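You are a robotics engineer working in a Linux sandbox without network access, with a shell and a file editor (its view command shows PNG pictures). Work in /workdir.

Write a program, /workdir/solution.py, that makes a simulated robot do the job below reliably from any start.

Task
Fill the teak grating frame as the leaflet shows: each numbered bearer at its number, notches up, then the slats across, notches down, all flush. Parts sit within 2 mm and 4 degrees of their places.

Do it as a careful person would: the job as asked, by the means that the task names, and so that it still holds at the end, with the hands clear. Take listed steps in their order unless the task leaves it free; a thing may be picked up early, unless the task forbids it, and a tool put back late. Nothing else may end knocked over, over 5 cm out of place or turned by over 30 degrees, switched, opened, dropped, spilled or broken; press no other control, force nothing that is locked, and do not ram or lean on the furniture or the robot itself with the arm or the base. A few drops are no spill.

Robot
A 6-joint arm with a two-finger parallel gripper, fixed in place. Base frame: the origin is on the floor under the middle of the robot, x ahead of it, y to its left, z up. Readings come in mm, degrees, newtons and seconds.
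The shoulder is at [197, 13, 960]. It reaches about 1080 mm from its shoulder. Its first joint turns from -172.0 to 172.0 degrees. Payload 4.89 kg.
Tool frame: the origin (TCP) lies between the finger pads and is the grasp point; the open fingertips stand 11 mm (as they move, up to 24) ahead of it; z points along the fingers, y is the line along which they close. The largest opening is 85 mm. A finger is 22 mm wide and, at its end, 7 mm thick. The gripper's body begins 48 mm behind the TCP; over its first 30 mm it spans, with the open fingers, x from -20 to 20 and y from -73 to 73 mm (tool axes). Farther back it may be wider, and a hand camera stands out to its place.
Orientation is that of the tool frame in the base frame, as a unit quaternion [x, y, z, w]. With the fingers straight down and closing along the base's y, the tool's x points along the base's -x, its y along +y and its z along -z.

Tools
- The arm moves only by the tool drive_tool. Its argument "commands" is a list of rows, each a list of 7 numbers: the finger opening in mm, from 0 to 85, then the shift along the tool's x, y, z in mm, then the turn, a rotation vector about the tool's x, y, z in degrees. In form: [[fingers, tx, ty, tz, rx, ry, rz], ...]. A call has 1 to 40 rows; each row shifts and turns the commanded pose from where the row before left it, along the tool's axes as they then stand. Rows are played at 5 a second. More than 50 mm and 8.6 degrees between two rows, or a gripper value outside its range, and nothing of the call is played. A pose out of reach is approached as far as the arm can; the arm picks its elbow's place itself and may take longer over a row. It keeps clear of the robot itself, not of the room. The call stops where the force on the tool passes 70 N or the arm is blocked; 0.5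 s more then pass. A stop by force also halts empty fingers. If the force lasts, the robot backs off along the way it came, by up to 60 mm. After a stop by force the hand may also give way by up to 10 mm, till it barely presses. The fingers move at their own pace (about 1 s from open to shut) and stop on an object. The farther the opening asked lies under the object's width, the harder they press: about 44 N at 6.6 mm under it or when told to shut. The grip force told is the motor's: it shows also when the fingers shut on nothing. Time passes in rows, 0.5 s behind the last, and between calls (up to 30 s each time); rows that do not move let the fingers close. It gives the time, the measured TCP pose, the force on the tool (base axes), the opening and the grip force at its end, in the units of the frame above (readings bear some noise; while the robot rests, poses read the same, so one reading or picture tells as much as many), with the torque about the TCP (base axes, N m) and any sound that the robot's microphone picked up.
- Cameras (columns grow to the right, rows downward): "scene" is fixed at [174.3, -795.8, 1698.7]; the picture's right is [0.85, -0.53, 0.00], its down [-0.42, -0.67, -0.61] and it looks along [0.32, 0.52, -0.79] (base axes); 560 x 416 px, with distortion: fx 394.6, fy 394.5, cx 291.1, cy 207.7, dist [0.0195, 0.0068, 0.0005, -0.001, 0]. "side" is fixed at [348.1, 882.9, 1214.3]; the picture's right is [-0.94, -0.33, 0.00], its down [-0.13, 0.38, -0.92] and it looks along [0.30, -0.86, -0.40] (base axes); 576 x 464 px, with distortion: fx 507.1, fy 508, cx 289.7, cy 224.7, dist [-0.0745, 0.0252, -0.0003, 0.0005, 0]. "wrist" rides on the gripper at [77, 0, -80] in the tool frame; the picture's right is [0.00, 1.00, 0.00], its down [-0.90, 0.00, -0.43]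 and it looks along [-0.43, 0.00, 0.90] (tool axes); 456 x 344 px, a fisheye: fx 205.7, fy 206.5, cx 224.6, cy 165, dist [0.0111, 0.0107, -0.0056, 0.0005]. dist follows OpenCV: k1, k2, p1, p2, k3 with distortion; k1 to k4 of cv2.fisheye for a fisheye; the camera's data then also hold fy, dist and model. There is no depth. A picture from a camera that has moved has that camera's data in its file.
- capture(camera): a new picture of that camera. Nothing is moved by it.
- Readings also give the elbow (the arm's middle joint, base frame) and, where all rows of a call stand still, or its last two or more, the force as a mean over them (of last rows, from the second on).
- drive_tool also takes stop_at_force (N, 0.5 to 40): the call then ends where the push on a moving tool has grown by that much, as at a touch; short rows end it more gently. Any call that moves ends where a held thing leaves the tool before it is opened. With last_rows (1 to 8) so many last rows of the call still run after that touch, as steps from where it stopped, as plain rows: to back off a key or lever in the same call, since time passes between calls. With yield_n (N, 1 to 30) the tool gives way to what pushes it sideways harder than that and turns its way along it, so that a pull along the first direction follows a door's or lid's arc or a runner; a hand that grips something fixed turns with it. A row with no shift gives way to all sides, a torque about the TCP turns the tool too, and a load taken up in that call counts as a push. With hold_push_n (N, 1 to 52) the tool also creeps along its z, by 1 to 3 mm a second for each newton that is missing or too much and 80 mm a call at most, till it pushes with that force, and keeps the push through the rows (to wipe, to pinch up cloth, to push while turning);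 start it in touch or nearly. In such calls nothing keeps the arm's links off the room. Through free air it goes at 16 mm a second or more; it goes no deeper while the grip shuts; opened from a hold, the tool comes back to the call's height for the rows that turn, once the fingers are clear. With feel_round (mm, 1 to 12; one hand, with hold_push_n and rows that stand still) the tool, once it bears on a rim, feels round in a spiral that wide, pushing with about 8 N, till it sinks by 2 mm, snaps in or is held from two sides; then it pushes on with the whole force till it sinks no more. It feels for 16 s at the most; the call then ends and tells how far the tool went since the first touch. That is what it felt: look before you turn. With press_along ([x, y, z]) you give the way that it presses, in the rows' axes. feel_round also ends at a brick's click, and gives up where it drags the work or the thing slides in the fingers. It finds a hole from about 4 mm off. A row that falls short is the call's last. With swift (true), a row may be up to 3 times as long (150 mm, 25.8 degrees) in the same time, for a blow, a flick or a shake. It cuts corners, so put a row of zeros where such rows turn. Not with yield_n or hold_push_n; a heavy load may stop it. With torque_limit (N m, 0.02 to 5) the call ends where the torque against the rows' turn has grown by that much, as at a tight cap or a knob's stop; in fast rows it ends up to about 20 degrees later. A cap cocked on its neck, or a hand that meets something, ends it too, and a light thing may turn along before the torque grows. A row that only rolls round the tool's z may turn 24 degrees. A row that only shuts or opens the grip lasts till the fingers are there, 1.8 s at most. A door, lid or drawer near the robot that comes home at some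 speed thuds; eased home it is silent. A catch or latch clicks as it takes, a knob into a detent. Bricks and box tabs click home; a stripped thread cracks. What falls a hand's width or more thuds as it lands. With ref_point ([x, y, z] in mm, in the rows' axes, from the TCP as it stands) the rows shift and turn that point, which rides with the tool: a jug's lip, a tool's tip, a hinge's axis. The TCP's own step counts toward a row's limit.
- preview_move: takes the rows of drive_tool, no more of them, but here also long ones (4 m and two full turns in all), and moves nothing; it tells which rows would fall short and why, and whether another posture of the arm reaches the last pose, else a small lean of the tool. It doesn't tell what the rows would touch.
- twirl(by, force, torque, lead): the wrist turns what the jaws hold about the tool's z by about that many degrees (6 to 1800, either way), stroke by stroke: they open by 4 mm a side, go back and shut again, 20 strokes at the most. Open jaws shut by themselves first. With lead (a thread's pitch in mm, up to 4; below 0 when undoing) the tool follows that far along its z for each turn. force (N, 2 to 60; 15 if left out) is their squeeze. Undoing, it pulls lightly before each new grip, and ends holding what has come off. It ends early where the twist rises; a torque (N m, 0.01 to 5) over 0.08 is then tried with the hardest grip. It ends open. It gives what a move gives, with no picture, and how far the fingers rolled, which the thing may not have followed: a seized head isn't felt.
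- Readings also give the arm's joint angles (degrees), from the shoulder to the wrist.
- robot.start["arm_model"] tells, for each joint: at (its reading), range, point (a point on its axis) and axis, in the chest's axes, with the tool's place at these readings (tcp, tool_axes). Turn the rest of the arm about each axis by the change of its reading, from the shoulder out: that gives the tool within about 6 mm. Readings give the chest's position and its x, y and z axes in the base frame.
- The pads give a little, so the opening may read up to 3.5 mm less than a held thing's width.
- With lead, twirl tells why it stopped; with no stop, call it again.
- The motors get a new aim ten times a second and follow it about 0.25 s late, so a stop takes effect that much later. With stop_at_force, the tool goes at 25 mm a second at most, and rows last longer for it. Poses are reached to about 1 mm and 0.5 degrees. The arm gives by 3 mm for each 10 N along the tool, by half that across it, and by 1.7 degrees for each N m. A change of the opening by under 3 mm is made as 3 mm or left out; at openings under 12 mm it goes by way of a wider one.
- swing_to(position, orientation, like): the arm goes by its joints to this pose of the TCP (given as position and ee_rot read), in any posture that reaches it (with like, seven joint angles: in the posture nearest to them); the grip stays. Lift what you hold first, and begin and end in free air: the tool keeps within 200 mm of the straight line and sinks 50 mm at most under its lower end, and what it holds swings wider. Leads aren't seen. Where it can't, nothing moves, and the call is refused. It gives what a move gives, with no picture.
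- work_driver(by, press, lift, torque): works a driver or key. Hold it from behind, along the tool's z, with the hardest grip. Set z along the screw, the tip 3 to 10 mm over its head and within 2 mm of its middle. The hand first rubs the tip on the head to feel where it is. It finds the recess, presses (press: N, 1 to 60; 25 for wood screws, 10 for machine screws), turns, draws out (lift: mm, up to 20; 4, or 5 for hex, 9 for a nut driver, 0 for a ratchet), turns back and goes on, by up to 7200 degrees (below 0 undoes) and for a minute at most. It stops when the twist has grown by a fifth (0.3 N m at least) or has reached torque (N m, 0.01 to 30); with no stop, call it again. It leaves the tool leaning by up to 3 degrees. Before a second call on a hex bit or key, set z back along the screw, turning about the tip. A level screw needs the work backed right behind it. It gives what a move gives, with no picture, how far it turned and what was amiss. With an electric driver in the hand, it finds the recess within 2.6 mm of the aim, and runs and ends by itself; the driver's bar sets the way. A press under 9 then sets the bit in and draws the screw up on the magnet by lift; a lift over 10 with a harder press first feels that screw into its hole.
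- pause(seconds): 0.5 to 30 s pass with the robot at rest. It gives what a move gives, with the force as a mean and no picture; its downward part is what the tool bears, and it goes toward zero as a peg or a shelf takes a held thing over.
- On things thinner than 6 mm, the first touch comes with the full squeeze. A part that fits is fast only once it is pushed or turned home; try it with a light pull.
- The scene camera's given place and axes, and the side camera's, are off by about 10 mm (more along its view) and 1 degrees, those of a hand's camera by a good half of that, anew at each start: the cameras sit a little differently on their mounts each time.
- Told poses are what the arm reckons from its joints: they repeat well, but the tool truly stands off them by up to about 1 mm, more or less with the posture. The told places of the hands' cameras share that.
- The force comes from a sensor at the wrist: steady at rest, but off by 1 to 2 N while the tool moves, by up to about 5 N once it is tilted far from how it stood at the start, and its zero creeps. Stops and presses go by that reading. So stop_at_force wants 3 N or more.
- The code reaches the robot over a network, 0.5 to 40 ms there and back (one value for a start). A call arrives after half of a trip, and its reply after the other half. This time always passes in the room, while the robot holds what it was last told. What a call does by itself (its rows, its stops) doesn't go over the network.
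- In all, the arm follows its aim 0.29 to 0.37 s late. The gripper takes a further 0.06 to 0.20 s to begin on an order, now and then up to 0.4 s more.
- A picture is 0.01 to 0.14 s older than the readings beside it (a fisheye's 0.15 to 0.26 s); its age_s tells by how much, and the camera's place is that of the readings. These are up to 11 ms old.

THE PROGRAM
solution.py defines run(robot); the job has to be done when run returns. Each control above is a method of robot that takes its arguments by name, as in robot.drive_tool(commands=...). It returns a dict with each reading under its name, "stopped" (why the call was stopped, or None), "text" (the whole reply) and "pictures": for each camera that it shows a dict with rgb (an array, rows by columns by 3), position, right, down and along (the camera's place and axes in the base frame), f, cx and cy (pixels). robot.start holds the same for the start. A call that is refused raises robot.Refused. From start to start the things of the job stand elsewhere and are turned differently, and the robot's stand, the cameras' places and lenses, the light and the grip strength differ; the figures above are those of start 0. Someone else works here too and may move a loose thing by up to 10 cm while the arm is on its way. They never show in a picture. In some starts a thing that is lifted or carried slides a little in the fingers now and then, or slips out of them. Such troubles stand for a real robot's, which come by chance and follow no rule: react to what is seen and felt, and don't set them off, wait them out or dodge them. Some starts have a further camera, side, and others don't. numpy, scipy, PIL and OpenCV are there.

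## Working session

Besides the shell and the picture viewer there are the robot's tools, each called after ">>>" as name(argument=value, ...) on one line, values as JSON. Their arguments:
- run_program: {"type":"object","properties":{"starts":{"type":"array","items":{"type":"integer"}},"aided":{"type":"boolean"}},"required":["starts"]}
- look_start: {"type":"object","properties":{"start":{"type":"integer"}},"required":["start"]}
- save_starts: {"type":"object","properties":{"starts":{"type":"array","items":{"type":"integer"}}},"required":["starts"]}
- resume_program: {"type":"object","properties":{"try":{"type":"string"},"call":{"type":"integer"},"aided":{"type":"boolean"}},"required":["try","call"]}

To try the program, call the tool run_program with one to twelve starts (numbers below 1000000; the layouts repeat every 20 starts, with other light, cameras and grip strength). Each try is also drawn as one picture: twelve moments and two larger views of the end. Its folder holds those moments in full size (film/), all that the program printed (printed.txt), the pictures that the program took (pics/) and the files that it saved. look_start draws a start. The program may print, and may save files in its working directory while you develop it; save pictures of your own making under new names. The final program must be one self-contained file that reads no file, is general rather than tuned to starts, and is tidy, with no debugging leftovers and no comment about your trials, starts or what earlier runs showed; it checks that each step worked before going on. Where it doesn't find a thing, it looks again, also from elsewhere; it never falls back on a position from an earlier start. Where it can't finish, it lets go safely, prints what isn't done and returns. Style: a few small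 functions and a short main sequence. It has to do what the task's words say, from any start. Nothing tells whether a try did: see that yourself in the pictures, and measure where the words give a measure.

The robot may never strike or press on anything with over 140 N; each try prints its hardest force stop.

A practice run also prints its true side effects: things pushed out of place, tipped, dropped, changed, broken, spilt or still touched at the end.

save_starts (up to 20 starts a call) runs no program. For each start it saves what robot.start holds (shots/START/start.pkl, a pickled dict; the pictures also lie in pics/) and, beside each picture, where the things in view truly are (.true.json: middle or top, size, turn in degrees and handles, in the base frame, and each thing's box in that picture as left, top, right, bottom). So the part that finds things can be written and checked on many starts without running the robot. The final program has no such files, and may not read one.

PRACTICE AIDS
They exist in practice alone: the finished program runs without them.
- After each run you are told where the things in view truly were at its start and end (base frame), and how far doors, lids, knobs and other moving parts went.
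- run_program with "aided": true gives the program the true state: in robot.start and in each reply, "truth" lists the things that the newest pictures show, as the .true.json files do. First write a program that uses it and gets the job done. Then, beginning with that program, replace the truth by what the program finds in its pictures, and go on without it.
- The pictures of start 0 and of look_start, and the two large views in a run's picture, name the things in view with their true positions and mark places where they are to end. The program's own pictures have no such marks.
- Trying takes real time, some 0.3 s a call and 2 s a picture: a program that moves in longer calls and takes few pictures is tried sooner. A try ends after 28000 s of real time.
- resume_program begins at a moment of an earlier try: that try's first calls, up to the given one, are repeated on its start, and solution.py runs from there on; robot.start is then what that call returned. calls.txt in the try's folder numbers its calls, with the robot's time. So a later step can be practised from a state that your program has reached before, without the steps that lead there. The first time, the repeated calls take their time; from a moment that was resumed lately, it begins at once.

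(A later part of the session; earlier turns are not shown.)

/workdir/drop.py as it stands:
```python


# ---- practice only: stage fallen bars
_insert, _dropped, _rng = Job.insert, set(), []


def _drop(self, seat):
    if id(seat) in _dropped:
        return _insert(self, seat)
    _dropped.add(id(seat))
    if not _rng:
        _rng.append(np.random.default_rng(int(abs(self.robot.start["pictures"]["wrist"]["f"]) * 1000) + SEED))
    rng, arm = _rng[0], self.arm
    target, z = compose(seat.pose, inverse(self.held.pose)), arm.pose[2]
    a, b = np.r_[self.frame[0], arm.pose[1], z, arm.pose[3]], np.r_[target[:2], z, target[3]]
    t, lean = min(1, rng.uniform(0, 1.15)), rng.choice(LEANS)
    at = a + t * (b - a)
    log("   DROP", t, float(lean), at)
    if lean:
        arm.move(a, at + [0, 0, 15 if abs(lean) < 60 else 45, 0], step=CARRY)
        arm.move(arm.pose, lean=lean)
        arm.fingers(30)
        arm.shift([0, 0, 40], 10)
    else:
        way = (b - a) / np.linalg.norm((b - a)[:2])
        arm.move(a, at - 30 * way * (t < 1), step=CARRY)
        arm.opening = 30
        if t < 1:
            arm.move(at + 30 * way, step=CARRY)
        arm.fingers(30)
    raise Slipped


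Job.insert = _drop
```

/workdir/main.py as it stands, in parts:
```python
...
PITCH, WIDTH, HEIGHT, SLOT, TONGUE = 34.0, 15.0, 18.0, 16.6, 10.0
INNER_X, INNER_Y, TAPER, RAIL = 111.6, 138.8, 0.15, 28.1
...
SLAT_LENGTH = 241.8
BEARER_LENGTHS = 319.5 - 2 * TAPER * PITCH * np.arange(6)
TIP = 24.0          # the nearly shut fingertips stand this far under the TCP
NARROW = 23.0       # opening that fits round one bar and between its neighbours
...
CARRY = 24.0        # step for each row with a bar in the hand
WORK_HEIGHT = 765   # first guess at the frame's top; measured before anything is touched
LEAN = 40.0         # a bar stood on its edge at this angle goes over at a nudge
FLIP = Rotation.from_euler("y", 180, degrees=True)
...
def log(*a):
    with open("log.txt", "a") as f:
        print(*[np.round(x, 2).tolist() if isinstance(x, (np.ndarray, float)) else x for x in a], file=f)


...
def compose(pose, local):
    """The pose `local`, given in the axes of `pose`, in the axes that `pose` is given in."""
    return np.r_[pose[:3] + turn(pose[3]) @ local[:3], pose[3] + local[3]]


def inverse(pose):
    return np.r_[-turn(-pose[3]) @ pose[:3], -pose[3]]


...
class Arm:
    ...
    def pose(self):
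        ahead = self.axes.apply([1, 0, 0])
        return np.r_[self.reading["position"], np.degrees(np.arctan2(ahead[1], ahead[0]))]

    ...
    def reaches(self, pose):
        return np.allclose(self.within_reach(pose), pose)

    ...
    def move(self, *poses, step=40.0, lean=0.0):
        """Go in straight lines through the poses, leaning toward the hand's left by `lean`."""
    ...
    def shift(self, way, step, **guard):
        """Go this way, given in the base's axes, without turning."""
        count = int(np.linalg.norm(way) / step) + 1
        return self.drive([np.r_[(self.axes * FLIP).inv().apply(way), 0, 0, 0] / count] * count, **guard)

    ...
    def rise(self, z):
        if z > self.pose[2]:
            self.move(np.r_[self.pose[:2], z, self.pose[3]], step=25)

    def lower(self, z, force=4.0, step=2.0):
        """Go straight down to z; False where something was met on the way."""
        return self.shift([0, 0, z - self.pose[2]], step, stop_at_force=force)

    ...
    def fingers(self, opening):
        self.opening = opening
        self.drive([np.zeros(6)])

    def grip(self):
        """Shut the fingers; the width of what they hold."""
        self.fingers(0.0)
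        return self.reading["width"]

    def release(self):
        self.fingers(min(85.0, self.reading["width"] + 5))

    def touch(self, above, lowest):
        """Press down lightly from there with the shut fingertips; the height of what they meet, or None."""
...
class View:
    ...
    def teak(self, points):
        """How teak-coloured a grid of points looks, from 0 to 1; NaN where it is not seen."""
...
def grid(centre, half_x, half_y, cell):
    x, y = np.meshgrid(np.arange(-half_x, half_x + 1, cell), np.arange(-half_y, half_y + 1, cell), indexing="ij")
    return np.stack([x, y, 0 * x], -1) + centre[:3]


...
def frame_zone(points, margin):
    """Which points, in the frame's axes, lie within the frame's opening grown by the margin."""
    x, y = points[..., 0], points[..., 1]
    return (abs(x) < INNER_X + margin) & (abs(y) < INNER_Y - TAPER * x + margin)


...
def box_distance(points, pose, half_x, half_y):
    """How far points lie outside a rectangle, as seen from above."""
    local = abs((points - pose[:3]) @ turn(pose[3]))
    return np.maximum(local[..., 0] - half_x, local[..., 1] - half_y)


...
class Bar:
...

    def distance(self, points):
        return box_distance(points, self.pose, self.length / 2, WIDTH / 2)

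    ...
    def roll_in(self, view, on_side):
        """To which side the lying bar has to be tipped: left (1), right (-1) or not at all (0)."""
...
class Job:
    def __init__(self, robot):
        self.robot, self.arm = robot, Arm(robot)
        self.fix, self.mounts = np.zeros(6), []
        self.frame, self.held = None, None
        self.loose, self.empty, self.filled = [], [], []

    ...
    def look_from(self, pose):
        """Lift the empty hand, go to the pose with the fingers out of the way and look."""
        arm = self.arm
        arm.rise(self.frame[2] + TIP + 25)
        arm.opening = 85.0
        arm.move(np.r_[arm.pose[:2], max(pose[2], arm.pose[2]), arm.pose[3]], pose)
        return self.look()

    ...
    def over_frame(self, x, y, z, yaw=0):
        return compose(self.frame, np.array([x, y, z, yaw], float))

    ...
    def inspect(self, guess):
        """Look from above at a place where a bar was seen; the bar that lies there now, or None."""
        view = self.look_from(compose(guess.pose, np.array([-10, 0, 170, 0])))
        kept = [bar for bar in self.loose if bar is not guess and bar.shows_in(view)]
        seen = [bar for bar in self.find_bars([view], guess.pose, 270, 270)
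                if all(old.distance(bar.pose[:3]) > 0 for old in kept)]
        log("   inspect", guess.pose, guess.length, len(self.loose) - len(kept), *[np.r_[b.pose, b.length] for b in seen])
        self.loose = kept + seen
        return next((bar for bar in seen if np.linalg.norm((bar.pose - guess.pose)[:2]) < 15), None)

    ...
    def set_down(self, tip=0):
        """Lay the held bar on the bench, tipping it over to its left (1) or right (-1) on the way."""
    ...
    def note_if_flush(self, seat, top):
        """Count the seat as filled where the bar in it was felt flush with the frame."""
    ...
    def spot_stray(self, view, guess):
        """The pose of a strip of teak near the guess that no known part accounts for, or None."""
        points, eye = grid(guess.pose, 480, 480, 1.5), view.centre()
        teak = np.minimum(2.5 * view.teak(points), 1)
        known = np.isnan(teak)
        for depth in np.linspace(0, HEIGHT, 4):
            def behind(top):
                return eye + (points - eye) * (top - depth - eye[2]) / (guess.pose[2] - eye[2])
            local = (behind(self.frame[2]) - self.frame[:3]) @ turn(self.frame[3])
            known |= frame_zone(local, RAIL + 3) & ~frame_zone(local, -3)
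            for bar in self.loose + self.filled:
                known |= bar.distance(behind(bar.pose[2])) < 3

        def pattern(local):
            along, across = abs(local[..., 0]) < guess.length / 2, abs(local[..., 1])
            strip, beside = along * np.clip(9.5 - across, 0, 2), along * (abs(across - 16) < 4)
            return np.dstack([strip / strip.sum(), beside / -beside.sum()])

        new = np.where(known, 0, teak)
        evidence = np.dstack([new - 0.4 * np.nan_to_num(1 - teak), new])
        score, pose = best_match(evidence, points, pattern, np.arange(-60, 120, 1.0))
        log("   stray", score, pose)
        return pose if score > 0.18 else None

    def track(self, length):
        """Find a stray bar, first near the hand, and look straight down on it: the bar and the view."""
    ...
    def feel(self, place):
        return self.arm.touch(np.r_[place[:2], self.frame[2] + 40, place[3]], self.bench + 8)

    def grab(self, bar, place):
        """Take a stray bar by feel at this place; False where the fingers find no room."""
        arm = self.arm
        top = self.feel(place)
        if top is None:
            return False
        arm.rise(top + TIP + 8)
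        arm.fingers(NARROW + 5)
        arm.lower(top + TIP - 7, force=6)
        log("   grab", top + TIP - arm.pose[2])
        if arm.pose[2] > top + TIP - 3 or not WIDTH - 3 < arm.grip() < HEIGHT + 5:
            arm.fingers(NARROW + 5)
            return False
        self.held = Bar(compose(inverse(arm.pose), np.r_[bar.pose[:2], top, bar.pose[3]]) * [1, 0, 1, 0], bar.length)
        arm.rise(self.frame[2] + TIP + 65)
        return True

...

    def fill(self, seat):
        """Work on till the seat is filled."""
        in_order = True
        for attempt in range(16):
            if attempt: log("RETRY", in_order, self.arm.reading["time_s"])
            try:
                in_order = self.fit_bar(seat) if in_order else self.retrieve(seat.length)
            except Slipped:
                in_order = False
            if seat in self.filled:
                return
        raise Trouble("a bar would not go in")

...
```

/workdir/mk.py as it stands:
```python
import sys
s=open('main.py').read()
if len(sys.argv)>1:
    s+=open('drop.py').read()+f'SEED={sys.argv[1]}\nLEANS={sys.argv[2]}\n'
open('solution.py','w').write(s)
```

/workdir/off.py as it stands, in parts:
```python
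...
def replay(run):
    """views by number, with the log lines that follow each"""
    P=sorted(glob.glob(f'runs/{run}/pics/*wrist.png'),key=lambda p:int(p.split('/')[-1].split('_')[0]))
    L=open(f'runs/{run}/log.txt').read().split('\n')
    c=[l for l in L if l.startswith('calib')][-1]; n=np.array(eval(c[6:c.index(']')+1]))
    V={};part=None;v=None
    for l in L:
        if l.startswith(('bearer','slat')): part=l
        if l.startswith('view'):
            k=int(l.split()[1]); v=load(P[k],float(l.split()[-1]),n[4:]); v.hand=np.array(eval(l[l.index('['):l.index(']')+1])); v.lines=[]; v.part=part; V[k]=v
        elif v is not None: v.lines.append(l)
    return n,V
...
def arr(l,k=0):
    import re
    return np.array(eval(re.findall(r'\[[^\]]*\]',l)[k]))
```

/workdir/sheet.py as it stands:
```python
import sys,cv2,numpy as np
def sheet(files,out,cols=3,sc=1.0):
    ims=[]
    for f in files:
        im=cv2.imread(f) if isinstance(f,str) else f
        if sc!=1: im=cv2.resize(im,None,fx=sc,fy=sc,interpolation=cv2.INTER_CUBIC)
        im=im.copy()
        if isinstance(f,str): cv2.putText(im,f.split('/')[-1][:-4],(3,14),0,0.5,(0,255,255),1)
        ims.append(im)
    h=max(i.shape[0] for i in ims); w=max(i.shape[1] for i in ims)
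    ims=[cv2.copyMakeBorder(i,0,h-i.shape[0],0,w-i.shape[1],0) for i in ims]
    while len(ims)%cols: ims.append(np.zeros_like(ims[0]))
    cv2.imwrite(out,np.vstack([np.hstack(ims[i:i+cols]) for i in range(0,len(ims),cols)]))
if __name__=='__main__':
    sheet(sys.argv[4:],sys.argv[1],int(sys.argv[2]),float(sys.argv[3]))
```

View /workdir/v/a.png

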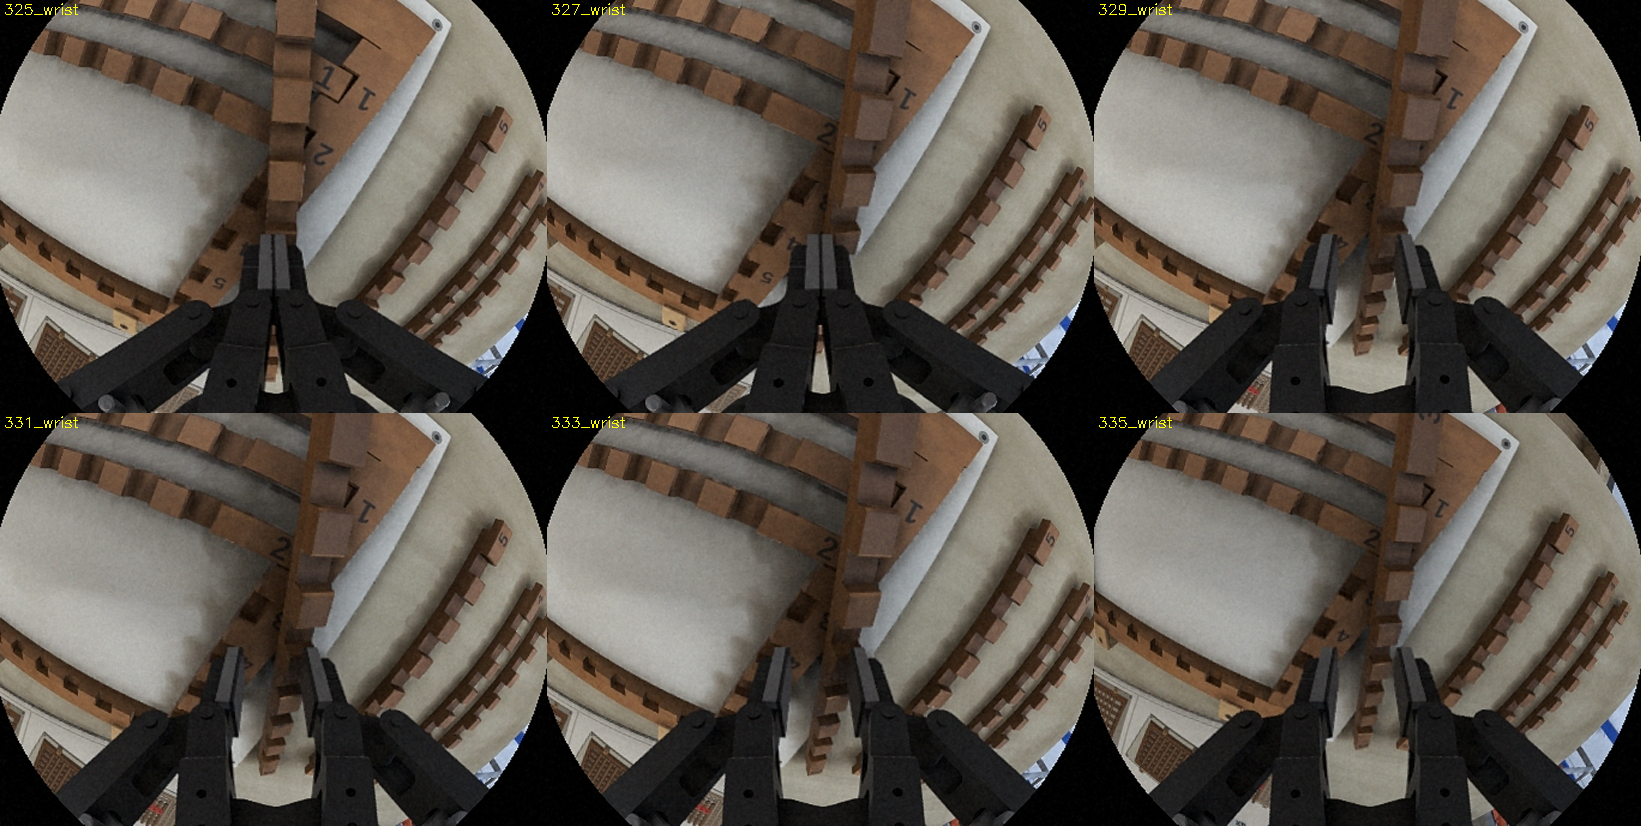

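```bash
cd /workdir; cat > ed.py <<'E'
s=open('main.py').read()
def sub(a,b,count=1):
    global s
    assert s.count(a)>=1,a
    s=s.replace(a,b,count)
def between(a,b,new):
    global s
    i=s.index(a); j=s.index(b,i) if b else len(s)
    s=s[:i]+new+s[j:]
def save(): open('main.py','w').write(s)
E
cat > t1.py <<'E'
from ed import *
sub("        known = np.isnan(teak)\n","        known = np.isnan(teak) | (box_distance(points, self.frame, *WORK_AREA) > 0)\n")
sub("frame_zone(local, RAIL + 3) & ~frame_zone(local, -3)","frame_zone(local, RAIL + 1) & ~frame_zone(local, -1)")
sub("bar.distance(behind(bar.pose[2])) < 3","bar.distance(behind(bar.pose[2])) < 1")
sub('''        new = np.where(known, 0, teak)
        evidence = np.dstack([new - 0.4 * np.nan_to_num(1 - teak), new])
''','''        new = np.where(known, 0, teak)
        evidence = np.dstack([new - 0.4 * np.nan_to_num(1 - teak), new])
''')
sub("score > 0.18","score > 0.12")
sub("WORK_HEIGHT = 765","WORK_AREA = 195, 720   # half sizes of the clear bench round the frame's middle\nWORK_HEIGHT = 765")
sub('''                if all(old.distance(bar.pose[:3]) > 0 for old in kept)]''','''                if guess.distance(bar.pose[:3]) < 110 and all(old.distance(bar.pose[:3]) > 4 for old in kept)]''')
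between("    def grab(self","    def fill(",'''    def grab(self, bar, depth):
        """Take a stray bar from just over it; False where the fingers find no room or no bar."""
        arm, top = self.arm, bar.pose[2]
        opening = 45 if top - depth > self.frame[2] else NARROW + 5
        arm.rise(top + TIP + 10)
        arm.fingers(opening)
        arm.lower(top + TIP - depth, force=6)
        log("   grab", top + TIP - arm.pose[2])
        if arm.pose[2] > top + TIP - 3 or not WIDTH - 3 < arm.grip() < HEIGHT + 7:
            arm.fingers(opening)
            return False
        self.held = Bar(compose(inverse(arm.pose), bar.pose) * [1, 0, 1, 0], bar.length)
        arm.rise(self.frame[2] + TIP + 65)
        return True

    def retrieve(self, length):
        """One step with a bar that fell, was moved or was laid aside; True once it lies as it should."""
        bar, view = self.track(length)
        places = [bar.along(x * length) for x in (0, 0, -0.15, 0.15, -0.3, 0.3, -0.44, 0.44)]
        places = [place for place in places if self.arm.reaches(place + [0, 0, TIP + 40, 0])]
        top = self.feel(places[0]) if places else None
        if top is None:
            return False
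        ends, tip = np.array([bar.along(-80)[:3], bar.along(80)[:3]]), 0
        if any(seat.length == length and seat.distance(ends).max() < 0 and self.note_if_flush(seat, top) for seat in self.empty):
            return True
        if top < self.bench + HEIGHT + 1:
            bar.pose[2] = top
            tip = bar.roll_in(view, on_side=top < self.bench + (WIDTH + HEIGHT) / 2)
            if not tip:
                self.loose.append(bar)
                return True
        if self.misses > 1:
            top = self.feel(places[self.misses % len(places)])
        self.misses += 1
        if top is not None and self.grab(Bar(np.r_[bar.pose[:2], top, bar.pose[3]], length), 7 if tip else 14):
            self.set_down(tip)
            self.misses = 0
        return False

''')
sub("        self.frame, self.held = None, None\n","        self.frame, self.held, self.misses = None, None, 0\n")
sub('''    def distance(self, points):
        return box''','''    def along(self, x):
        return compose(self.pose, np.array([x, 0, 0, 0]))

    def distance(self, points):
        return box''')
sub("for attempt in range(16)","for attempt in range(24)")
save()
E
python3 t1.py; cat > t.py <<'E'
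from off import *
import main,time
main.log=print
for run,ks in (('018_start13',(102,103,104,108,109,111,112)),('018_start18',(110,112,117,118,119))):
    n,V=replay(run)
    job=Job.__new__(Job); job.frame=n[:4]
    job.loose=[Bar(arr(l),float(l.split()[-1])) for l in open(f'runs/{run}/log.txt') if l.startswith('loose')]
    job.loose=sorted([b for b in job.loose if b.pose[1]<n[1]],key=lambda b:-b.pose[1])[1:7]
    job.filled=[Bar(job.over_frame(PITCH*(i-2.5),0,0,90),BEARER_LENGTHS[i]) for i in range(6)]
    for k in ks:
        v=V[k]; job.spot_stray(v,Bar(np.r_[v.hand[:2],n[2],v.hand[3]],241.8))
E
python3 t.py;  python3 mk.py 2 '[0,0,0,55,-55]'
```

```text
   stray 0.29920336604118347 [ 664.3 -113.5  767.     0. ]
   stray 0.29941508173942566 [ 665.6 -115.7  767.     0. ]
   stray 0.26089727878570557 [ 667.  -114.2  767.     0. ]
   stray 0.03472185879945755 [641.7  94.2 767.   -9. ]
   stray 0.8492021560668945 [ 658.7 -447.2  767.     0. ]
   stray 2.0835424962657647e-16 [876.1 680.4 767.   47. ]
   stray 2.1930331514014077e-16 [484.3  75.1 767.    8. ]
   stray 0.3123004734516144 [709.3  17.6 766.9   2. ]
   stray 0.2676180601119995 [716.7  17.5 766.9   1. ]
   stray 0.9270238876342773 [ 688.5 -392.2  766.9   -1. ]
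   stray 1.7818394189700315e-16 [945.2 334.5 766.9   7. ]
   stray 0.9421988129615784 [ 684.  -355.5  766.9   -3. ]
```

>>> run_program(starts=[13,18])

```text
start 13: the program ran to its end; ended at 2338 s after 1179 calls; force stops 0; side effects: none; picture: runs/020_start13/film.png
truly, at the start (base frame, mm): grating bearer middle [652.0, 276.0, 749.0], turned 0.0 degrees; grating bearer middle [691.0, 428.0, 749.0], turned 7.0 degrees; grating bearer middle [712.0, 203.0, 749.0], turned 0.0 degrees; grating bearer middle [655.0, 317.0, 749.0], turned -2.0 degrees; grating bearer middle [604.0, 241.0, 749.0], turned -1.0 degrees; grating bearer middle [671.0, 359.0, 749.0], turned -2.0 degrees; grating slat middle [660.0, -300.0, 749.0], turned 0.0 degrees; grating slat middle [658.0, -330.0, 749.0], turned 0.0 degrees; grating slat middle [669.0, -375.0, 749.0], turned -1.0 degrees; grating slat middle [652.0, -414.0, 749.0], turned 0.0 degrees; grating slat middle [658.0, -450.0, 749.0], turned 0.0 degrees; grating slat middle [704.0, -514.0, 749.0], turned 1.0 degrees; grating slat middle [736.0, -589.0, 749.0], turned -178.0 degrees
truly, at the end (base frame, mm): grating bearer middle [567.0, -50.0, 758.0], turned 90.0 degrees; grating bearer middle [601.0, -50.0, 758.0], turned 90.0 degrees; grating bearer middle [635.0, -50.0, 758.0], turned 90.0 degrees; grating bearer middle [669.0, -50.0, 758.0], turned 90.0 degrees; grating bearer middle [703.0, -50.0, 758.0], turned 90.0 degrees; grating bearer middle [737.0, -50.0, 758.0], turned 90.0 degrees; grating slat middle [652.0, 52.0, 758.0], turned 0.0 degrees; grating slat middle [652.0, 18.0, 758.0], turned 0.0 degrees; grating slat middle [652.0, -16.0, 758.0], turned 0.0 degrees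; grating slat middle [652.0, -50.0, 758.0], turned 0.0 degrees; grating slat middle [652.0, -84.0, 758.0], turned 0.0 degrees; grating slat middle [652.0, -118.0, 758.0], turned 0.0 degrees; grating slat middle [652.0, -152.0, 758.0], turned 180.0 degrees; leaflet middle [1002.0, -39.0, 873.0], turned -82.0 degrees

start 18: the program ran to its end; ended at 2122 s after 1128 calls; force stops 0; side effects: none; picture: runs/020_start18/film.png
truly, at the start (base frame, mm): grating bearer middle [720.0, 383.0, 749.0], turned 0.0 degrees; grating bearer middle [777.0, 549.0, 749.0], turned 10.0 degrees; grating bearer middle [668.0, 274.0, 749.0], turned 4.0 degrees; grating bearer middle [702.0, 419.0, 749.0], turned 0.0 degrees; grating bearer middle [696.0, 325.0, 749.0], turned 0.0 degrees; grating bearer middle [697.0, 481.0, 749.0], turned 1.0 degrees; grating slat middle [669.0, -186.0, 749.0], turned 2.0 degrees; grating slat middle [738.0, -234.0, 749.0], turned -179.0 degrees; grating slat middle [700.0, -270.0, 749.0], turned 0.0 degrees; grating slat middle [652.0, -310.0, 749.0], turned -2.0 degrees; grating slat middle [687.0, -349.0, 749.0], turned -3.0 degrees; grating slat middle [694.0, -398.0, 749.0], turned -1.0 degrees; grating slat middle [660.0, -450.0, 749.0], turned 2.0 degrees
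truly, at the end (base frame, mm): grating bearer middle [617.0, 50.0, 758.0], turned 90.0 degrees; grating bearer middle [651.0, 50.0, 758.0], turned 90.0 degrees; grating bearer middle [685.0, 50.0, 758.0], turned 90.0 degrees; grating bearer middle [719.0, 50.0, 758.0], turned 90.0 degrees; grating bearer middle [753.0, 50.0, 758.0], turned 90.0 degrees; grating bearer middle [787.0, 50.0, 758.0], turned 90.0 degrees; grating slat middle [702.0, 152.0, 758.0], turned 0.0 degrees; grating slat middle [702.0, 118.0, 758.0], turned -180.0 degrees; grating slat middle [702.0, 84.0, 758.0], turned 0.0 degrees; grating slat middle [702.0, 50.0, 758.0], turned 0.0 degrees; grating slat middle [702.0, 16.0, 758.0], turned 0.0 degrees; grating slat middle [702.0, -18.0, 758.0], turned 0.0 degrees; grating slat middle [702.0, -52.0, 758.0], turned 0.0 degrees; leaflet middle [1033.0, 60.0, 873.0], turned -78.0 degrees
```

```bash
cd /workdir; python3 st.py 020
```

```text
020_start13  b1:DROP|rg13DOWN|r|f|r|fDOWN|r|f1,in b2:DROP|rg13DOWN|r|f4,1,in b3:DROP|rg13DOWN|rg7TIP|r|f1,in b4:DROP|rg13DOWN|rg7TIP|r|f1,in b5:DROP|r b6:DROP|rg14DOWN|rg7TIP|r|f4,2,in s1:DROP|rg7TIP|rg7TIP|r|f3,0,in s2:DROP|r(top 9.0)g9DOWN|r|f1,in s3:DROP|r(top 14.9)g14DOWN|rg7TIP|r|f0,in s4:DROP|rg14DOWN|r|f0,in s5:DROP|r|f3,0,in s6:DROP|r|f1,in s7:DROP|rg6TIP|rg8TIP|rg7TIP|r|f2,in | hand [-0.11  0.11  0.09 -0.04] [0.29 0.06 0.55 0.07]
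020_start18  b1:DROP|rg13DOWN|r|f9,1,in b2:DROP|rg15DOWN|r|f9,0,in b3:DROP|rg14DOWN|rg6TIP|rg7TIP|r|f0,in b4:DROP|rg14DOWN|rg7TIP|rg6TIP|rg7TIP|r|f9,1,in b5:DROP|r b6:DROP|rg14DOWN|rg6TIP|r|f8,-0,in s1:DROP|rg14DOWN|r|f0,in s2:DROP|r(top 9.0)g9DOWN|r|f1,in s3:DROP|r(top 14.7)g15DOWN|r|f3,0,in s4:DROP|rg14DOWN|r|f1,in s5:DROP|r|f3,0,in s6:DROP|r|f1,in s7:DROP|rg6TIP|rg7TIP|r|f1,in | hand [-0.21  0.13 -0.15 -0.07] [0.25 0.03 0.49 0.06]
```

```bash
cd /workdir; cat > tips.py <<'E'
import sys,glob,re,numpy as np
for f in sorted(sum([glob.glob(f'runs/{a}*/log.txt') for a in sys.argv[1:]],[])):
    out='';last=None
    for l in open(f):
        if l.startswith(('bearer','slat')): part=l[0]+l.split()[1]; new=True
        if l.startswith('   ripple'):
            r=np.array(eval(l[l.index('['):l.index(']')+1])); side='True' in l
            st=('L' if r[-2:].sum()>r[:2].sum() else 'R')+'(%.0f/%.0f)'%(r[-2:].mean(),r[:2].mean()) if side else ('N' if np.median(r)>5 else 'P')+'(%.0f)'%np.median(r)
            if new: out+='\n  '+part+': '; new=False
            out+=st+' '
        if l.startswith('   grab') and not new: out+='g'+l.split()[1]+' '
        if l.startswith('   spot') and not new: out+='room'+l.split()[1]+' '
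        if l.startswith('   laid') and not new: out+='z%.1f '%eval(l[l.index('['):l.index(']')+1])[2]
    print(f,'\n'.join(x for x in out.split('\n') if 'room' in x))
E
python3 tips.py 018 020; sed -n '/^bearer 1/,/^bearer 2/p' runs/020_start13/log.txt | grep -v -e shows -e stray | cut -c1-170 | sed -n '8,60p'
```

```text
runs/018_start13/log.txt   b4: N(14) g6.4 room18 z773.0 R(0/28) g7.0 room18 z769.3 N(16) 
  b6: L(26/0) g7.4 room18 z768.8 L(26/0) g6.8 room18 z769.3 N(16) 
runs/018_start18/log.txt   b1: N(18) g7.7 room18 z779.0 N(19) 
  b5: P(1) g7.8 room18 z770.6 R(1/23) g7.2 room18 z769.3 N(17) 
runs/020_start13/log.txt   b1: N(17) N(17) room18 z767.6 N(20) 
  b3: R(1/32) g7.4 room18 z769.3 N(15) 
  b4: R(1/30) g7.1 room18 z769.4 N(16) 
  b6: L(15/0) g7.1 room18 z769.5 N(15) 
  s1: R(0/28) g7.1 room18 z769.7 R(0/34) g7.0 room18 z769.6 P(1) 
  s3: L(28/1) g7.2 room18 z769.5 P(0) 
  s7: R(0/26) g6.0 room18 z770.5 R(1/23) g7.6 room18 z769.4 R(0/29) g6.9 room18 z769.6 P(0) 
runs/020_start18/log.txt   b3: R(0/21) g6.2 room18 z770.3 R(1/18) g6.9 room18 z768.4 N(15) 
  b4: P(0) g7.3 room18 z771.0 R(1/28) g6.3 room18 z770.1 R(1/29) g7.3 room18 z767.7 N(16) 
  b6: L(26/1) g6.1 room18 z769.9 N(18) 
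  s7: L(27/0) g6.3 room18 z770.5 L(27/0) g6.9 room18 z769.8 P(1) 
   grip 14.7 [16.76, -0.0, -9.1, -0.0]
   DROP 0.59 0.0 [601.95, 73.77, 813.5, 53.12]
RETRY False 96.1
view 19 [595.6, 45.4, 1006.5, 60.93] 84.8
view 20 [633.9, 129.0, 927.9, 45.03] 84.8
view 21 [632.5, 125.1, 887.2, 45.8] 84.8
   touch [636.7, 129.4, 784.5, 46.16] [-0.8, 0.9, 5.2]
   grab 13.1
   spot 18
   set down [652.18, 480.14, 855.7, -0.02] 0
   laid [652.7, 480.9, 768.5, -0.0] [-0.2, 0.0, 0.4]
RETRY False 151.2
view 22 [652.6, 480.9, 1006.2, 0.0] 85.3
view 23 [628.0, 477.5, 927.3, 0.0] 85.3
view 24 [623.8, 478.1, 886.9, 0.0] 85.3
   touch [619.5, 479.3, 757.8, 0.0] [-0.7, -0.3, 4.4]
   ripple [16.45, 17.04, 17.34, 17.49, 17.46, 17.38, 17.29, 17.02, 17.09] False
RETRY True 183.0
view 25 [609.4, 479.5, 927.9, -0.0] 85.3
   inspect [619.7, 479.4, 757.8, 0.0] 319.5 1 [629.48, 480.42, 758.0, -0.1, 318.33]
   plan [17.0, 0.0, -9.0, 0.0] 32.02
view 26 [612.8, 480.6, 791.8, 0.0] 23.5
   measure [631.11, 482.52, 758.0, -2.39, 319.5] 0.11 0.5
RETRY False 190.2
view 27 [613.7, 479.5, 1006.6, 0.0] 85.3
view 28 [672.5, 524.4, 927.4, 0.0] 85.3
view 29 [672.6, 525.6, 887.1, 0.0] 85.3
   touch [669.8, 526.0, 757.8, -0.0] [-0.7, -0.6, 4.5]
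   ripple [11.09, 15.44, 16.95, 17.24, 17.1, 17.15, 17.52, 17.49, 16.91] False
RETRY True 221.4
view 30 [659.8, 524.7, 927.8, -0.0] 85.3
   inspect [669.8, 525.6, 757.8, 0.0] 319.5 1 [678.93, 528.87, 758.0, 0.09, 317.67] [679.47, 513.95, 758.0, 0.13, 307.18]
   plan [17.0, 0.0, -9.0, 0.0] 36.26
view 31 [673.0, 425.4, 792.0, 6.88] 22.9
   measure [691.43, 428.53, 758.0, 7.09, 307.99] 0.9 1.0
   settle 0 [0.34, -0.04, -0.0, 0.02]
   grip 14.7 [16.94, -0.0, -9.6, -0.0]
   spot 18
   set down [635.43, 400.15, 813.7, -0.02] 0
   laid [635.7, 400.0, 767.6, 0.11] [0.1, 0.0, 0.6]
RETRY False 245.2
view 32 [636.6, 399.6, 1006.8, 0.11] 85.3
view 33 [643.7, 398.8, 927.6, 0.11] 85.3
view 34 [638.2, 398.3, 886.8, 0.11] 84.8
   touch [635.5, 397.9, 757.9, -0.23] [-0.8, -0.1, 4.9]
   ripple [21.13, 21.29, 21.35, 20.9, 20.42, 20.12, 19.8, 19.23, 18.44] False
RETRY True 277.5
view 35 [624.6, 398.0, 927.6, -0.23] 85.3
   inspect [635.6, 398.5, 757.9, 0.0] 319.5 2 [652.32, 400.03, 758.0, 0.1, 309.02]
view 36 [668.3, 529.3, 928.1, 0.34] 85.3
   inspect [678.93, 528.87, 758.0, 0.09] 319.5 1 [678.87, 528.98, 758.0, 0.1, 318.09] [590.93, 511.75, 758.0, 3.12, 127.24]
   plan [-17.0, 0.0, -9.0, 0.0] 28.98
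view 37 [695.8, 528.6, 791.8, 0.34] 22.9
```

```bash
cd /workdir; sed -n '/^slat 1/,/^slat 2/p' runs/020_start13/log.txt | grep -e RETRY -e laid -e "set down" | head -5; T=$(sed -n '/^slat 1/,/^slat 2/p' runs/020_start13/log.txt | grep RETRY | sed -n 2p | awk '{print $3}'); awk -v t=$T '$2>t-25 && $2<t+1' runs/020_start13/calls.txt
```

```text
RETRY False 1220.5
   set down [652.5, 224.14, 855.7, -0.02] -1
   laid [652.8, 221.5, 769.7, -0.28] [0.0, -1.7, 2.7]
RETRY False 1284.0
   set down [652.6, 224.14, 855.2, -0.02] -1
628 1259.2 s drive_tool
629 1264.3 s drive_tool
630 1267.0 s drive_tool
631 1275.7 s drive_tool
632 1277.7 s drive_tool
633 1279.0 s drive_tool
634 1281.3 s drive_tool
635 1284.0 s drive_tool
```

```bash
cd /workdir; cp main.py solution.py; cat >> solution.py <<'E'


def run(robot):
    arm = Arm.__new__(Arm); arm.robot, arm.reading, arm.opening = robot, robot.start, 0.0
    arm.base = np.array([60., 0, 960])
    def shot(t):
        robot.capture(camera="wrist"); print(t, arm.pose.round(1), arm.reading["force"], arm.reading["width"], arm.reading["stopped"])
    shot("laid")
    arm.release(); shot("released")
    for k in range(3):
        arm.shift([0, -4.4, 0.3], 2); shot("swept")
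    arm.shift([0, -25, 35], 5); shot("away")
E
```

```text
(no output)
```

>>> resume_program(try="020_start13", call=631)

```text
start 13: the program ran to its end; ended at 1285 s after 11 calls; force stops 0; side effects: none; picture: runs/021_start13/film.png
truly, at the start (base frame, mm): grating bearer middle [652.0, 276.0, 749.0], turned 0.0 degrees; grating bearer middle [691.0, 428.0, 749.0], turned 7.0 degrees; grating bearer middle [712.0, 203.0, 749.0], turned 0.0 degrees; grating bearer middle [655.0, 317.0, 749.0], turned -2.0 degrees; grating bearer middle [604.0, 241.0, 749.0], turned -1.0 degrees; grating bearer middle [671.0, 359.0, 749.0], turned -2.0 degrees; grating slat middle [660.0, -300.0, 749.0], turned 0.0 degrees; grating slat middle [658.0, -330.0, 749.0], turned 0.0 degrees; grating slat middle [669.0, -375.0, 749.0], turned -1.0 degrees; grating slat middle [652.0, -414.0, 749.0], turned 0.0 degrees; grating slat middle [658.0, -450.0, 749.0], turned 0.0 degrees; grating slat middle [704.0, -514.0, 749.0], turned 1.0 degrees; grating slat middle [736.0, -589.0, 749.0], turned -178.0 degrees
truly, at the end (base frame, mm): grating bearer middle [567.0, -50.0, 758.0], turned 90.0 degrees; grating bearer middle [601.0, -49.0, 758.0], turned 90.0 degrees; grating bearer middle [635.0, -50.0, 758.0], turned 90.0 degrees; grating bearer middle [669.0, -50.0, 758.0], turned 90.0 degrees; grating bearer middle [703.0, -50.0, 758.0], turned 90.0 degrees; grating bearer middle [737.0, -50.0, 758.0], turned 90.0 degrees; grating slat middle [664.0, 245.0, 747.0], turned -1.0 degrees; grating slat middle [658.0, -330.0, 749.0], turned 0.0 degrees; grating slat middle [669.0, -375.0, 749.0], turned -1.0 degrees; grating slat middle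 [652.0, -414.0, 749.0], turned 0.0 degrees; grating slat middle [658.0, -450.0, 749.0], turned 0.0 degrees; grating slat middle [704.0, -514.0, 749.0], turned 1.0 degrees; grating slat middle [736.0, -589.0, 749.0], turned -178.0 degrees; leaflet middle [1002.0, -39.0, 873.0], turned -82.0 degrees
laid [ 6.526e+02  2.218e+02  7.764e+02 -3.000e-01] [0.3, -2.2, 1.3] 18.1 None
released [ 6.526e+02  2.218e+02  7.764e+02 -3.000e-01] [0.0, -2.2, 1.7] 22.9 None
swept [ 6.529e+02  2.170e+02  7.762e+02 -3.000e-01] [0.0, -2.0, 1.8] 22.9 None
swept [ 6.525e+02  2.129e+02  7.762e+02 -3.000e-01] [0.2, -1.8, 1.8] 22.9 None
swept [ 6.529e+02  2.082e+02  7.763e+02 -3.000e-01] [0.1, -1.9, 1.5] 22.9 None
away [ 6.527e+02  1.832e+02  8.117e+02 -2.000e-01] [0.1, -2.3, 1.6] 22.9 None
```

```bash
cd /workdir; cat > crop.py <<'E'
import sys,glob,cv2,numpy as np
P=sorted(glob.glob(f'runs/{sys.argv[1]}*/pics/*wrist.png'),key=lambda p:int(p.split('/')[-1].split('_')[0]))[-int(sys.argv[2]):]
cv2.imwrite('v/a.png',np.hstack([cv2.resize(cv2.imread(p)[:300,170:280],None,fx=2.5,fy=2.5,interpolation=cv2.INTER_CUBIC) for p in P]))
E
python3 crop.py 021 6
```

```text
(no output)
```

View /workdir/v/a.png

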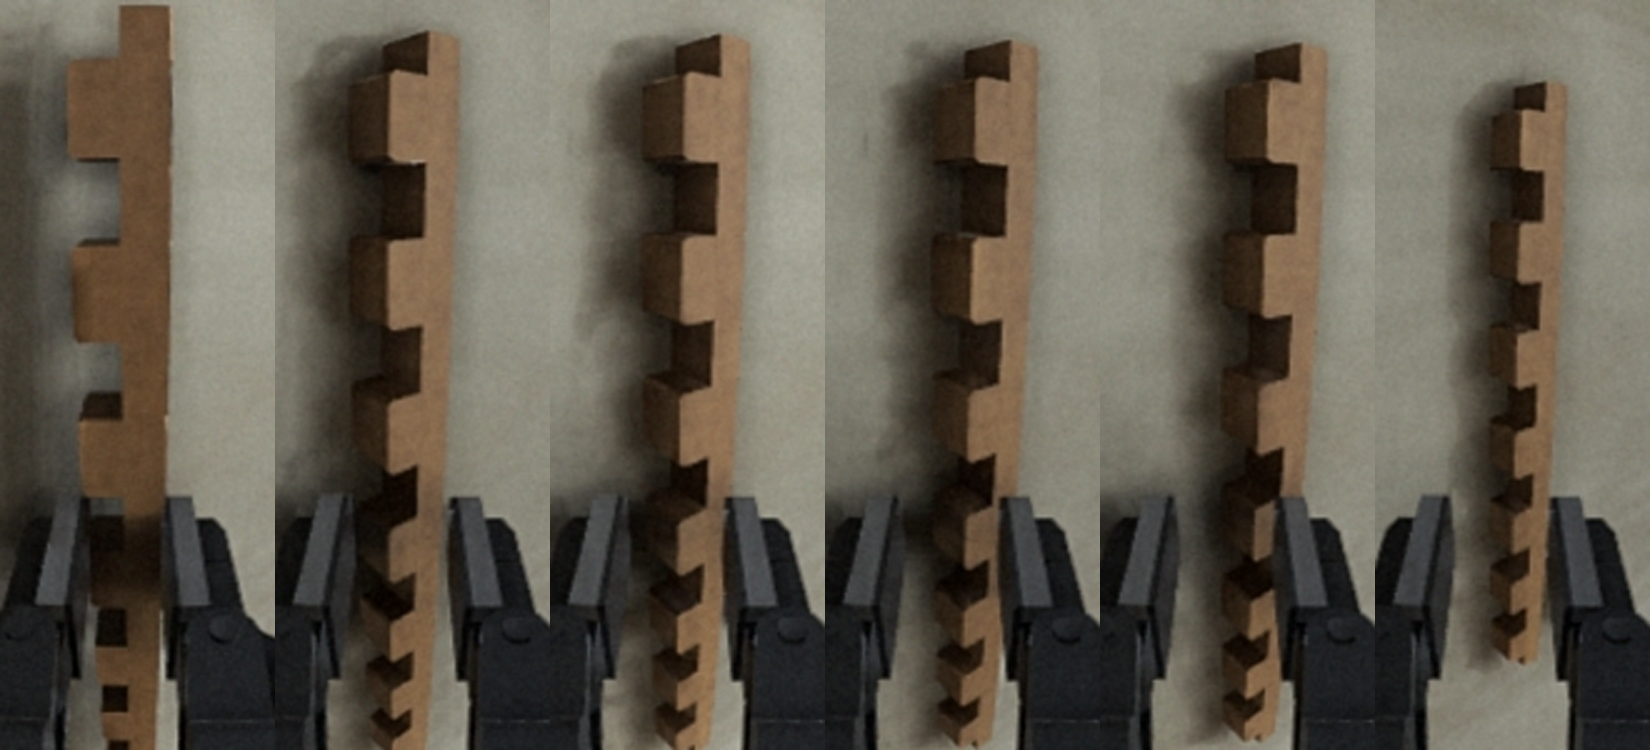

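>>> resume_program(try="020_start13", call=632)

```text
start 13: the program ran to its end; ended at 1287 s after 11 calls; force stops 0; side effects: none; picture: runs/022_start13/film.png
truly, at the start (base frame, mm): grating bearer middle [652.0, 276.0, 749.0], turned 0.0 degrees; grating bearer middle [691.0, 428.0, 749.0], turned 7.0 degrees; grating bearer middle [712.0, 203.0, 749.0], turned 0.0 degrees; grating bearer middle [655.0, 317.0, 749.0], turned -2.0 degrees; grating bearer middle [604.0, 241.0, 749.0], turned -1.0 degrees; grating bearer middle [671.0, 359.0, 749.0], turned -2.0 degrees; grating slat middle [660.0, -300.0, 749.0], turned 0.0 degrees; grating slat middle [658.0, -330.0, 749.0], turned 0.0 degrees; grating slat middle [669.0, -375.0, 749.0], turned -1.0 degrees; grating slat middle [652.0, -414.0, 749.0], turned 0.0 degrees; grating slat middle [658.0, -450.0, 749.0], turned 0.0 degrees; grating slat middle [704.0, -514.0, 749.0], turned 1.0 degrees; grating slat middle [736.0, -589.0, 749.0], turned -178.0 degrees
truly, at the end (base frame, mm): grating bearer middle [567.0, -50.0, 758.0], turned 90.0 degrees; grating bearer middle [601.0, -49.0, 758.0], turned 90.0 degrees; grating bearer middle [635.0, -50.0, 758.0], turned 90.0 degrees; grating bearer middle [669.0, -50.0, 758.0], turned 90.0 degrees; grating bearer middle [703.0, -50.0, 758.0], turned 90.0 degrees; grating bearer middle [737.0, -50.0, 758.0], turned 90.0 degrees; grating slat middle [664.0, 242.0, 747.0], turned 0.0 degrees; grating slat middle [658.0, -330.0, 749.0], turned 0.0 degrees; grating slat middle [669.0, -375.0, 749.0], turned -1.0 degrees; grating slat middle [652.0, -414.0, 749.0], turned 0.0 degrees; grating slat middle [658.0, -450.0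, 749.0], turned 0.0 degrees; grating slat middle [704.0, -514.0, 749.0], turned 1.0 degrees; grating slat middle [736.0, -589.0, 749.0], turned -178.0 degrees; leaflet middle [1002.0, -39.0, 873.0], turned -82.0 degrees
laid [ 6.529e+02  2.214e+02  7.700e+02 -3.000e-01] [0.0, -1.7, 2.7] 18.1 stopped in row 7: the force on the tool changed by as much as was asked; the commanded pose now lies on the row's line, as far along as the tool got
released [ 6.529e+02  2.214e+02  7.700e+02 -3.000e-01] [0.2, -1.9, 2.2] 22.9 None
swept [ 6.534e+02  2.171e+02  7.698e+02 -3.000e-01] [-0.2, -2.2, 1.5] 22.9 None
swept [ 6.529e+02  2.123e+02  7.699e+02 -3.000e-01] [0.2, -2.2, 1.9] 22.9 None
swept [ 6.535e+02  2.081e+02  7.700e+02 -3.000e-01] [-0.3, -2.2, 1.8] 22.9 None
away [ 6.533e+02  1.827e+02  8.051e+02 -3.000e-01] [-0.1, -2.2, 0.9] 22.9 None
```

```bash
cd /workdir; python3 crop.py 022 6
```

```text
(no output)
```

View /workdir/v/a.png

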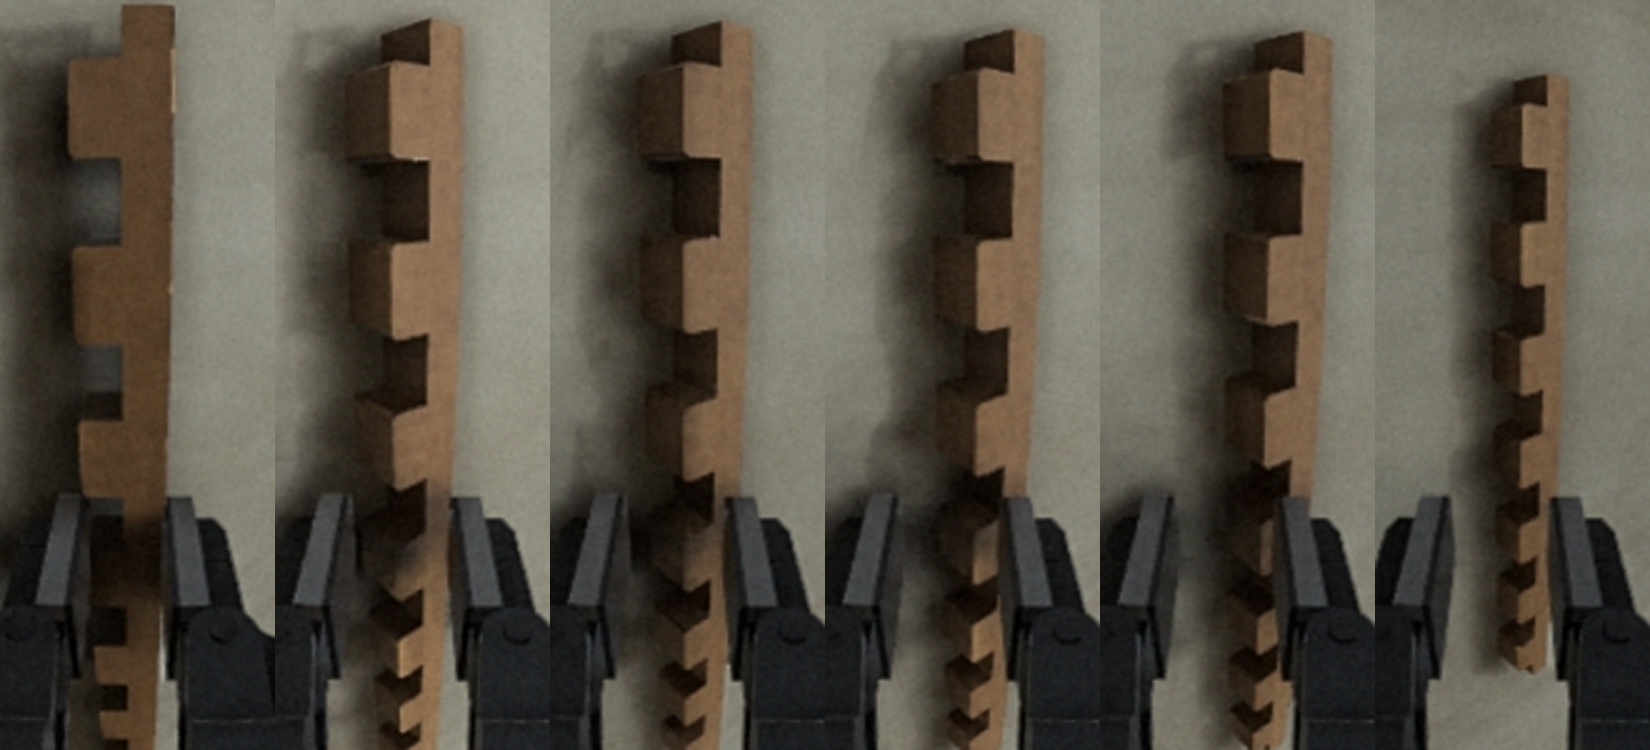

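```bash
cd /workdir; grep calib runs/020_start13/log.txt | tail -1; cp main.py solution.py; cat >> solution.py <<'E'


def run(robot):
    global LEAN
    job = Job.__new__(Job)
    arm = Arm.__new__(Arm); arm.robot, arm.reading, arm.opening = robot, robot.start, 0.0
    arm.base = np.array([60., 0, 960])
    job.robot, job.arm, job.mounts, job.misses = robot, arm, [], 0
    n = np.array(CAL); job.frame, job.fix = n[:4], n[4:]
    job.loose, job.empty, job.filled = [], [], []
    arm.release()
    out = {}
    modes = [(40, 7, 3.3, 0), (40, 7, 3.3, 3), (35, 8.5, 3.3, 0), (40, 7, 3.3, 6)]
    last, k = None, 0
    for it in range(64):
        view = job.look_from(np.r_[job.frame[0], arm.pose[1], job.frame[2] + 140, 0])
        pts = grid(np.r_[job.frame[0], arm.pose[1], job.frame[2] - 10], 120, 70, 1)
        t = np.nan_to_num(np.minimum(2.5 * view.teak(pts), 1)) - 0.3
        ys = [pts[0, np.argmax(np.convolve(h.sum(0), np.ones(17), "same")), 1] for h in (t[10:120], t[120:-10])]
        bar = Bar(np.r_[job.frame[0], np.mean(ys), 0, np.degrees((ys[1] - ys[0]) / 110)], SLAT_LENGTH)
        top = arm.touch(np.r_[bar.pose[:2], job.bench + 30, bar.pose[3]], job.bench + 8)
        bar.pose[2] = top
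        side = top < job.bench + 16.5
        tip = bar.roll_in(view, side)
        if last: out.setdefault(last, []).append(int(not side))
        if side:
            last = modes[k % 4]; k += 1
        else:
            last, tip = None, (1 if it % 4 < 2 else -1)
        lean, depth, gap, speed = last or (45, 7, 3.3, 3)
        if not job.grab(bar, depth): print("no grab"); continue
        arm.move(np.r_[job.frame[0], job.frame[1] + 400, job.bench + 55, 0], lean=lean * tip)
        arm.lower(job.bench + TIP, force=10)
        aside = np.array([0, tip, 0.])
        if speed:
            row = np.r_[(arm.axes * FLIP).inv().apply(aside * speed), 0, 0, 0].tolist()
            w = arm.reading["width"] + gap
            arm.reading = robot.drive_tool(commands=[[0] + row] * 2 + [[w] + row] * (6 if speed < 4 else 4))
            arm.opening = w
        else:
            arm.fingers(arm.reading["width"] + gap)
            arm.shift(13 * aside, 2)
        arm.shift(25 * aside + [0, 0, 35], 5)
    print(out)
E
echo "CAL=$(grep calib runs/020_start13/log.txt | tail -1 | sed 's/calib //; s/\] .*/]/')" >> solution.py; tail -1 solution.py
```

```text
calib [652.19, -49.86, 767.0, -0.02, 0.55, 0.32, -0.33, 2.03, -1.32, 4.6] [0.99, 0.95, 0.99, 0.99, 0.99, 1.0, 0.99, 0.98, 0.99]
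CAL=[652.19, -49.86, 767.0, -0.02, 0.55, 0.32, -0.33, 2.03, -1.32, 4.6]
```

>>> resume_program(try="020_start13", call=632)

```text
start 13: the program ran to its end; ended at 3276 s after 1045 calls; force stops 0; side effects: none; picture: runs/023_start13/film.png
truly, at the start (base frame, mm): grating bearer middle [652.0, 276.0, 749.0], turned 0.0 degrees; grating bearer middle [691.0, 428.0, 749.0], turned 7.0 degrees; grating bearer middle [712.0, 203.0, 749.0], turned 0.0 degrees; grating bearer middle [655.0, 317.0, 749.0], turned -2.0 degrees; grating bearer middle [604.0, 241.0, 749.0], turned -1.0 degrees; grating bearer middle [671.0, 359.0, 749.0], turned -2.0 degrees; grating slat middle [660.0, -300.0, 749.0], turned 0.0 degrees; grating slat middle [658.0, -330.0, 749.0], turned 0.0 degrees; grating slat middle [669.0, -375.0, 749.0], turned -1.0 degrees; grating slat middle [652.0, -414.0, 749.0], turned 0.0 degrees; grating slat middle [658.0, -450.0, 749.0], turned 0.0 degrees; grating slat middle [704.0, -514.0, 749.0], turned 1.0 degrees; grating slat middle [736.0, -589.0, 749.0], turned -178.0 degrees
truly, at the end (base frame, mm): grating bearer middle [567.0, -50.0, 758.0], turned 90.0 degrees; grating bearer middle [601.0, -49.0, 758.0], turned 90.0 degrees; grating bearer middle [635.0, -50.0, 758.0], turned 90.0 degrees; grating bearer middle [669.0, -50.0, 758.0], turned 90.0 degrees; grating bearer middle [703.0, -50.0, 758.0], turned 90.0 degrees; grating bearer middle [737.0, -50.0, 758.0], turned 90.0 degrees; grating slat middle [707.0, 353.0, 749.0], turned 0.0 degrees; grating slat middle [658.0, -330.0, 749.0], turned 0.0 degrees; grating slat middle [669.0, -375.0, 749.0], turned -1.0 degrees; grating slat middle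 [652.0, -414.0, 749.0], turned 0.0 degrees; grating slat middle [658.0, -450.0, 749.0], turned 0.0 degrees; grating slat middle [704.0, -514.0, 749.0], turned 1.0 degrees; grating slat middle [736.0, -589.0, 749.0], turned -178.0 degrees
{(40, 7, 3.3, 0): [1, 1, 0, 1, 0, 1, 0, 0, 0, 1], (40, 7, 3.3, 3): [1, 1, 1, 1, 1, 1, 1, 1, 1, 1], (35, 8.5, 3.3, 0): [1, 1, 0, 0, 0, 0, 0, 0, 0, 0], (40, 7, 3.3, 6): [1, 1, 1, 0, 1, 1, 1, 1, 0]}
```

```bash
cd /workdir; cat > t.py <<'E'
from off import *
n,V=replay('020_start13')
ims=[]
for k in (30,36):
    v=V[k]; pts=grid(np.r_[v.hand[:2],749],270,200,1.0)
    t=np.nan_to_num(v.teak(pts))
    ims.append(np.hstack([cv2.resize(v.lens['rgb'][:,:,::-1],(717,541),interpolation=cv2.INTER_CUBIC),cv2.cvtColor((t*255).astype(np.uint8),cv2.COLOR_GRAY2BGR)]))
cv2.imwrite('v/a.png',np.vstack(ims))
E
python3 t.py
```

```text
(no output)
```

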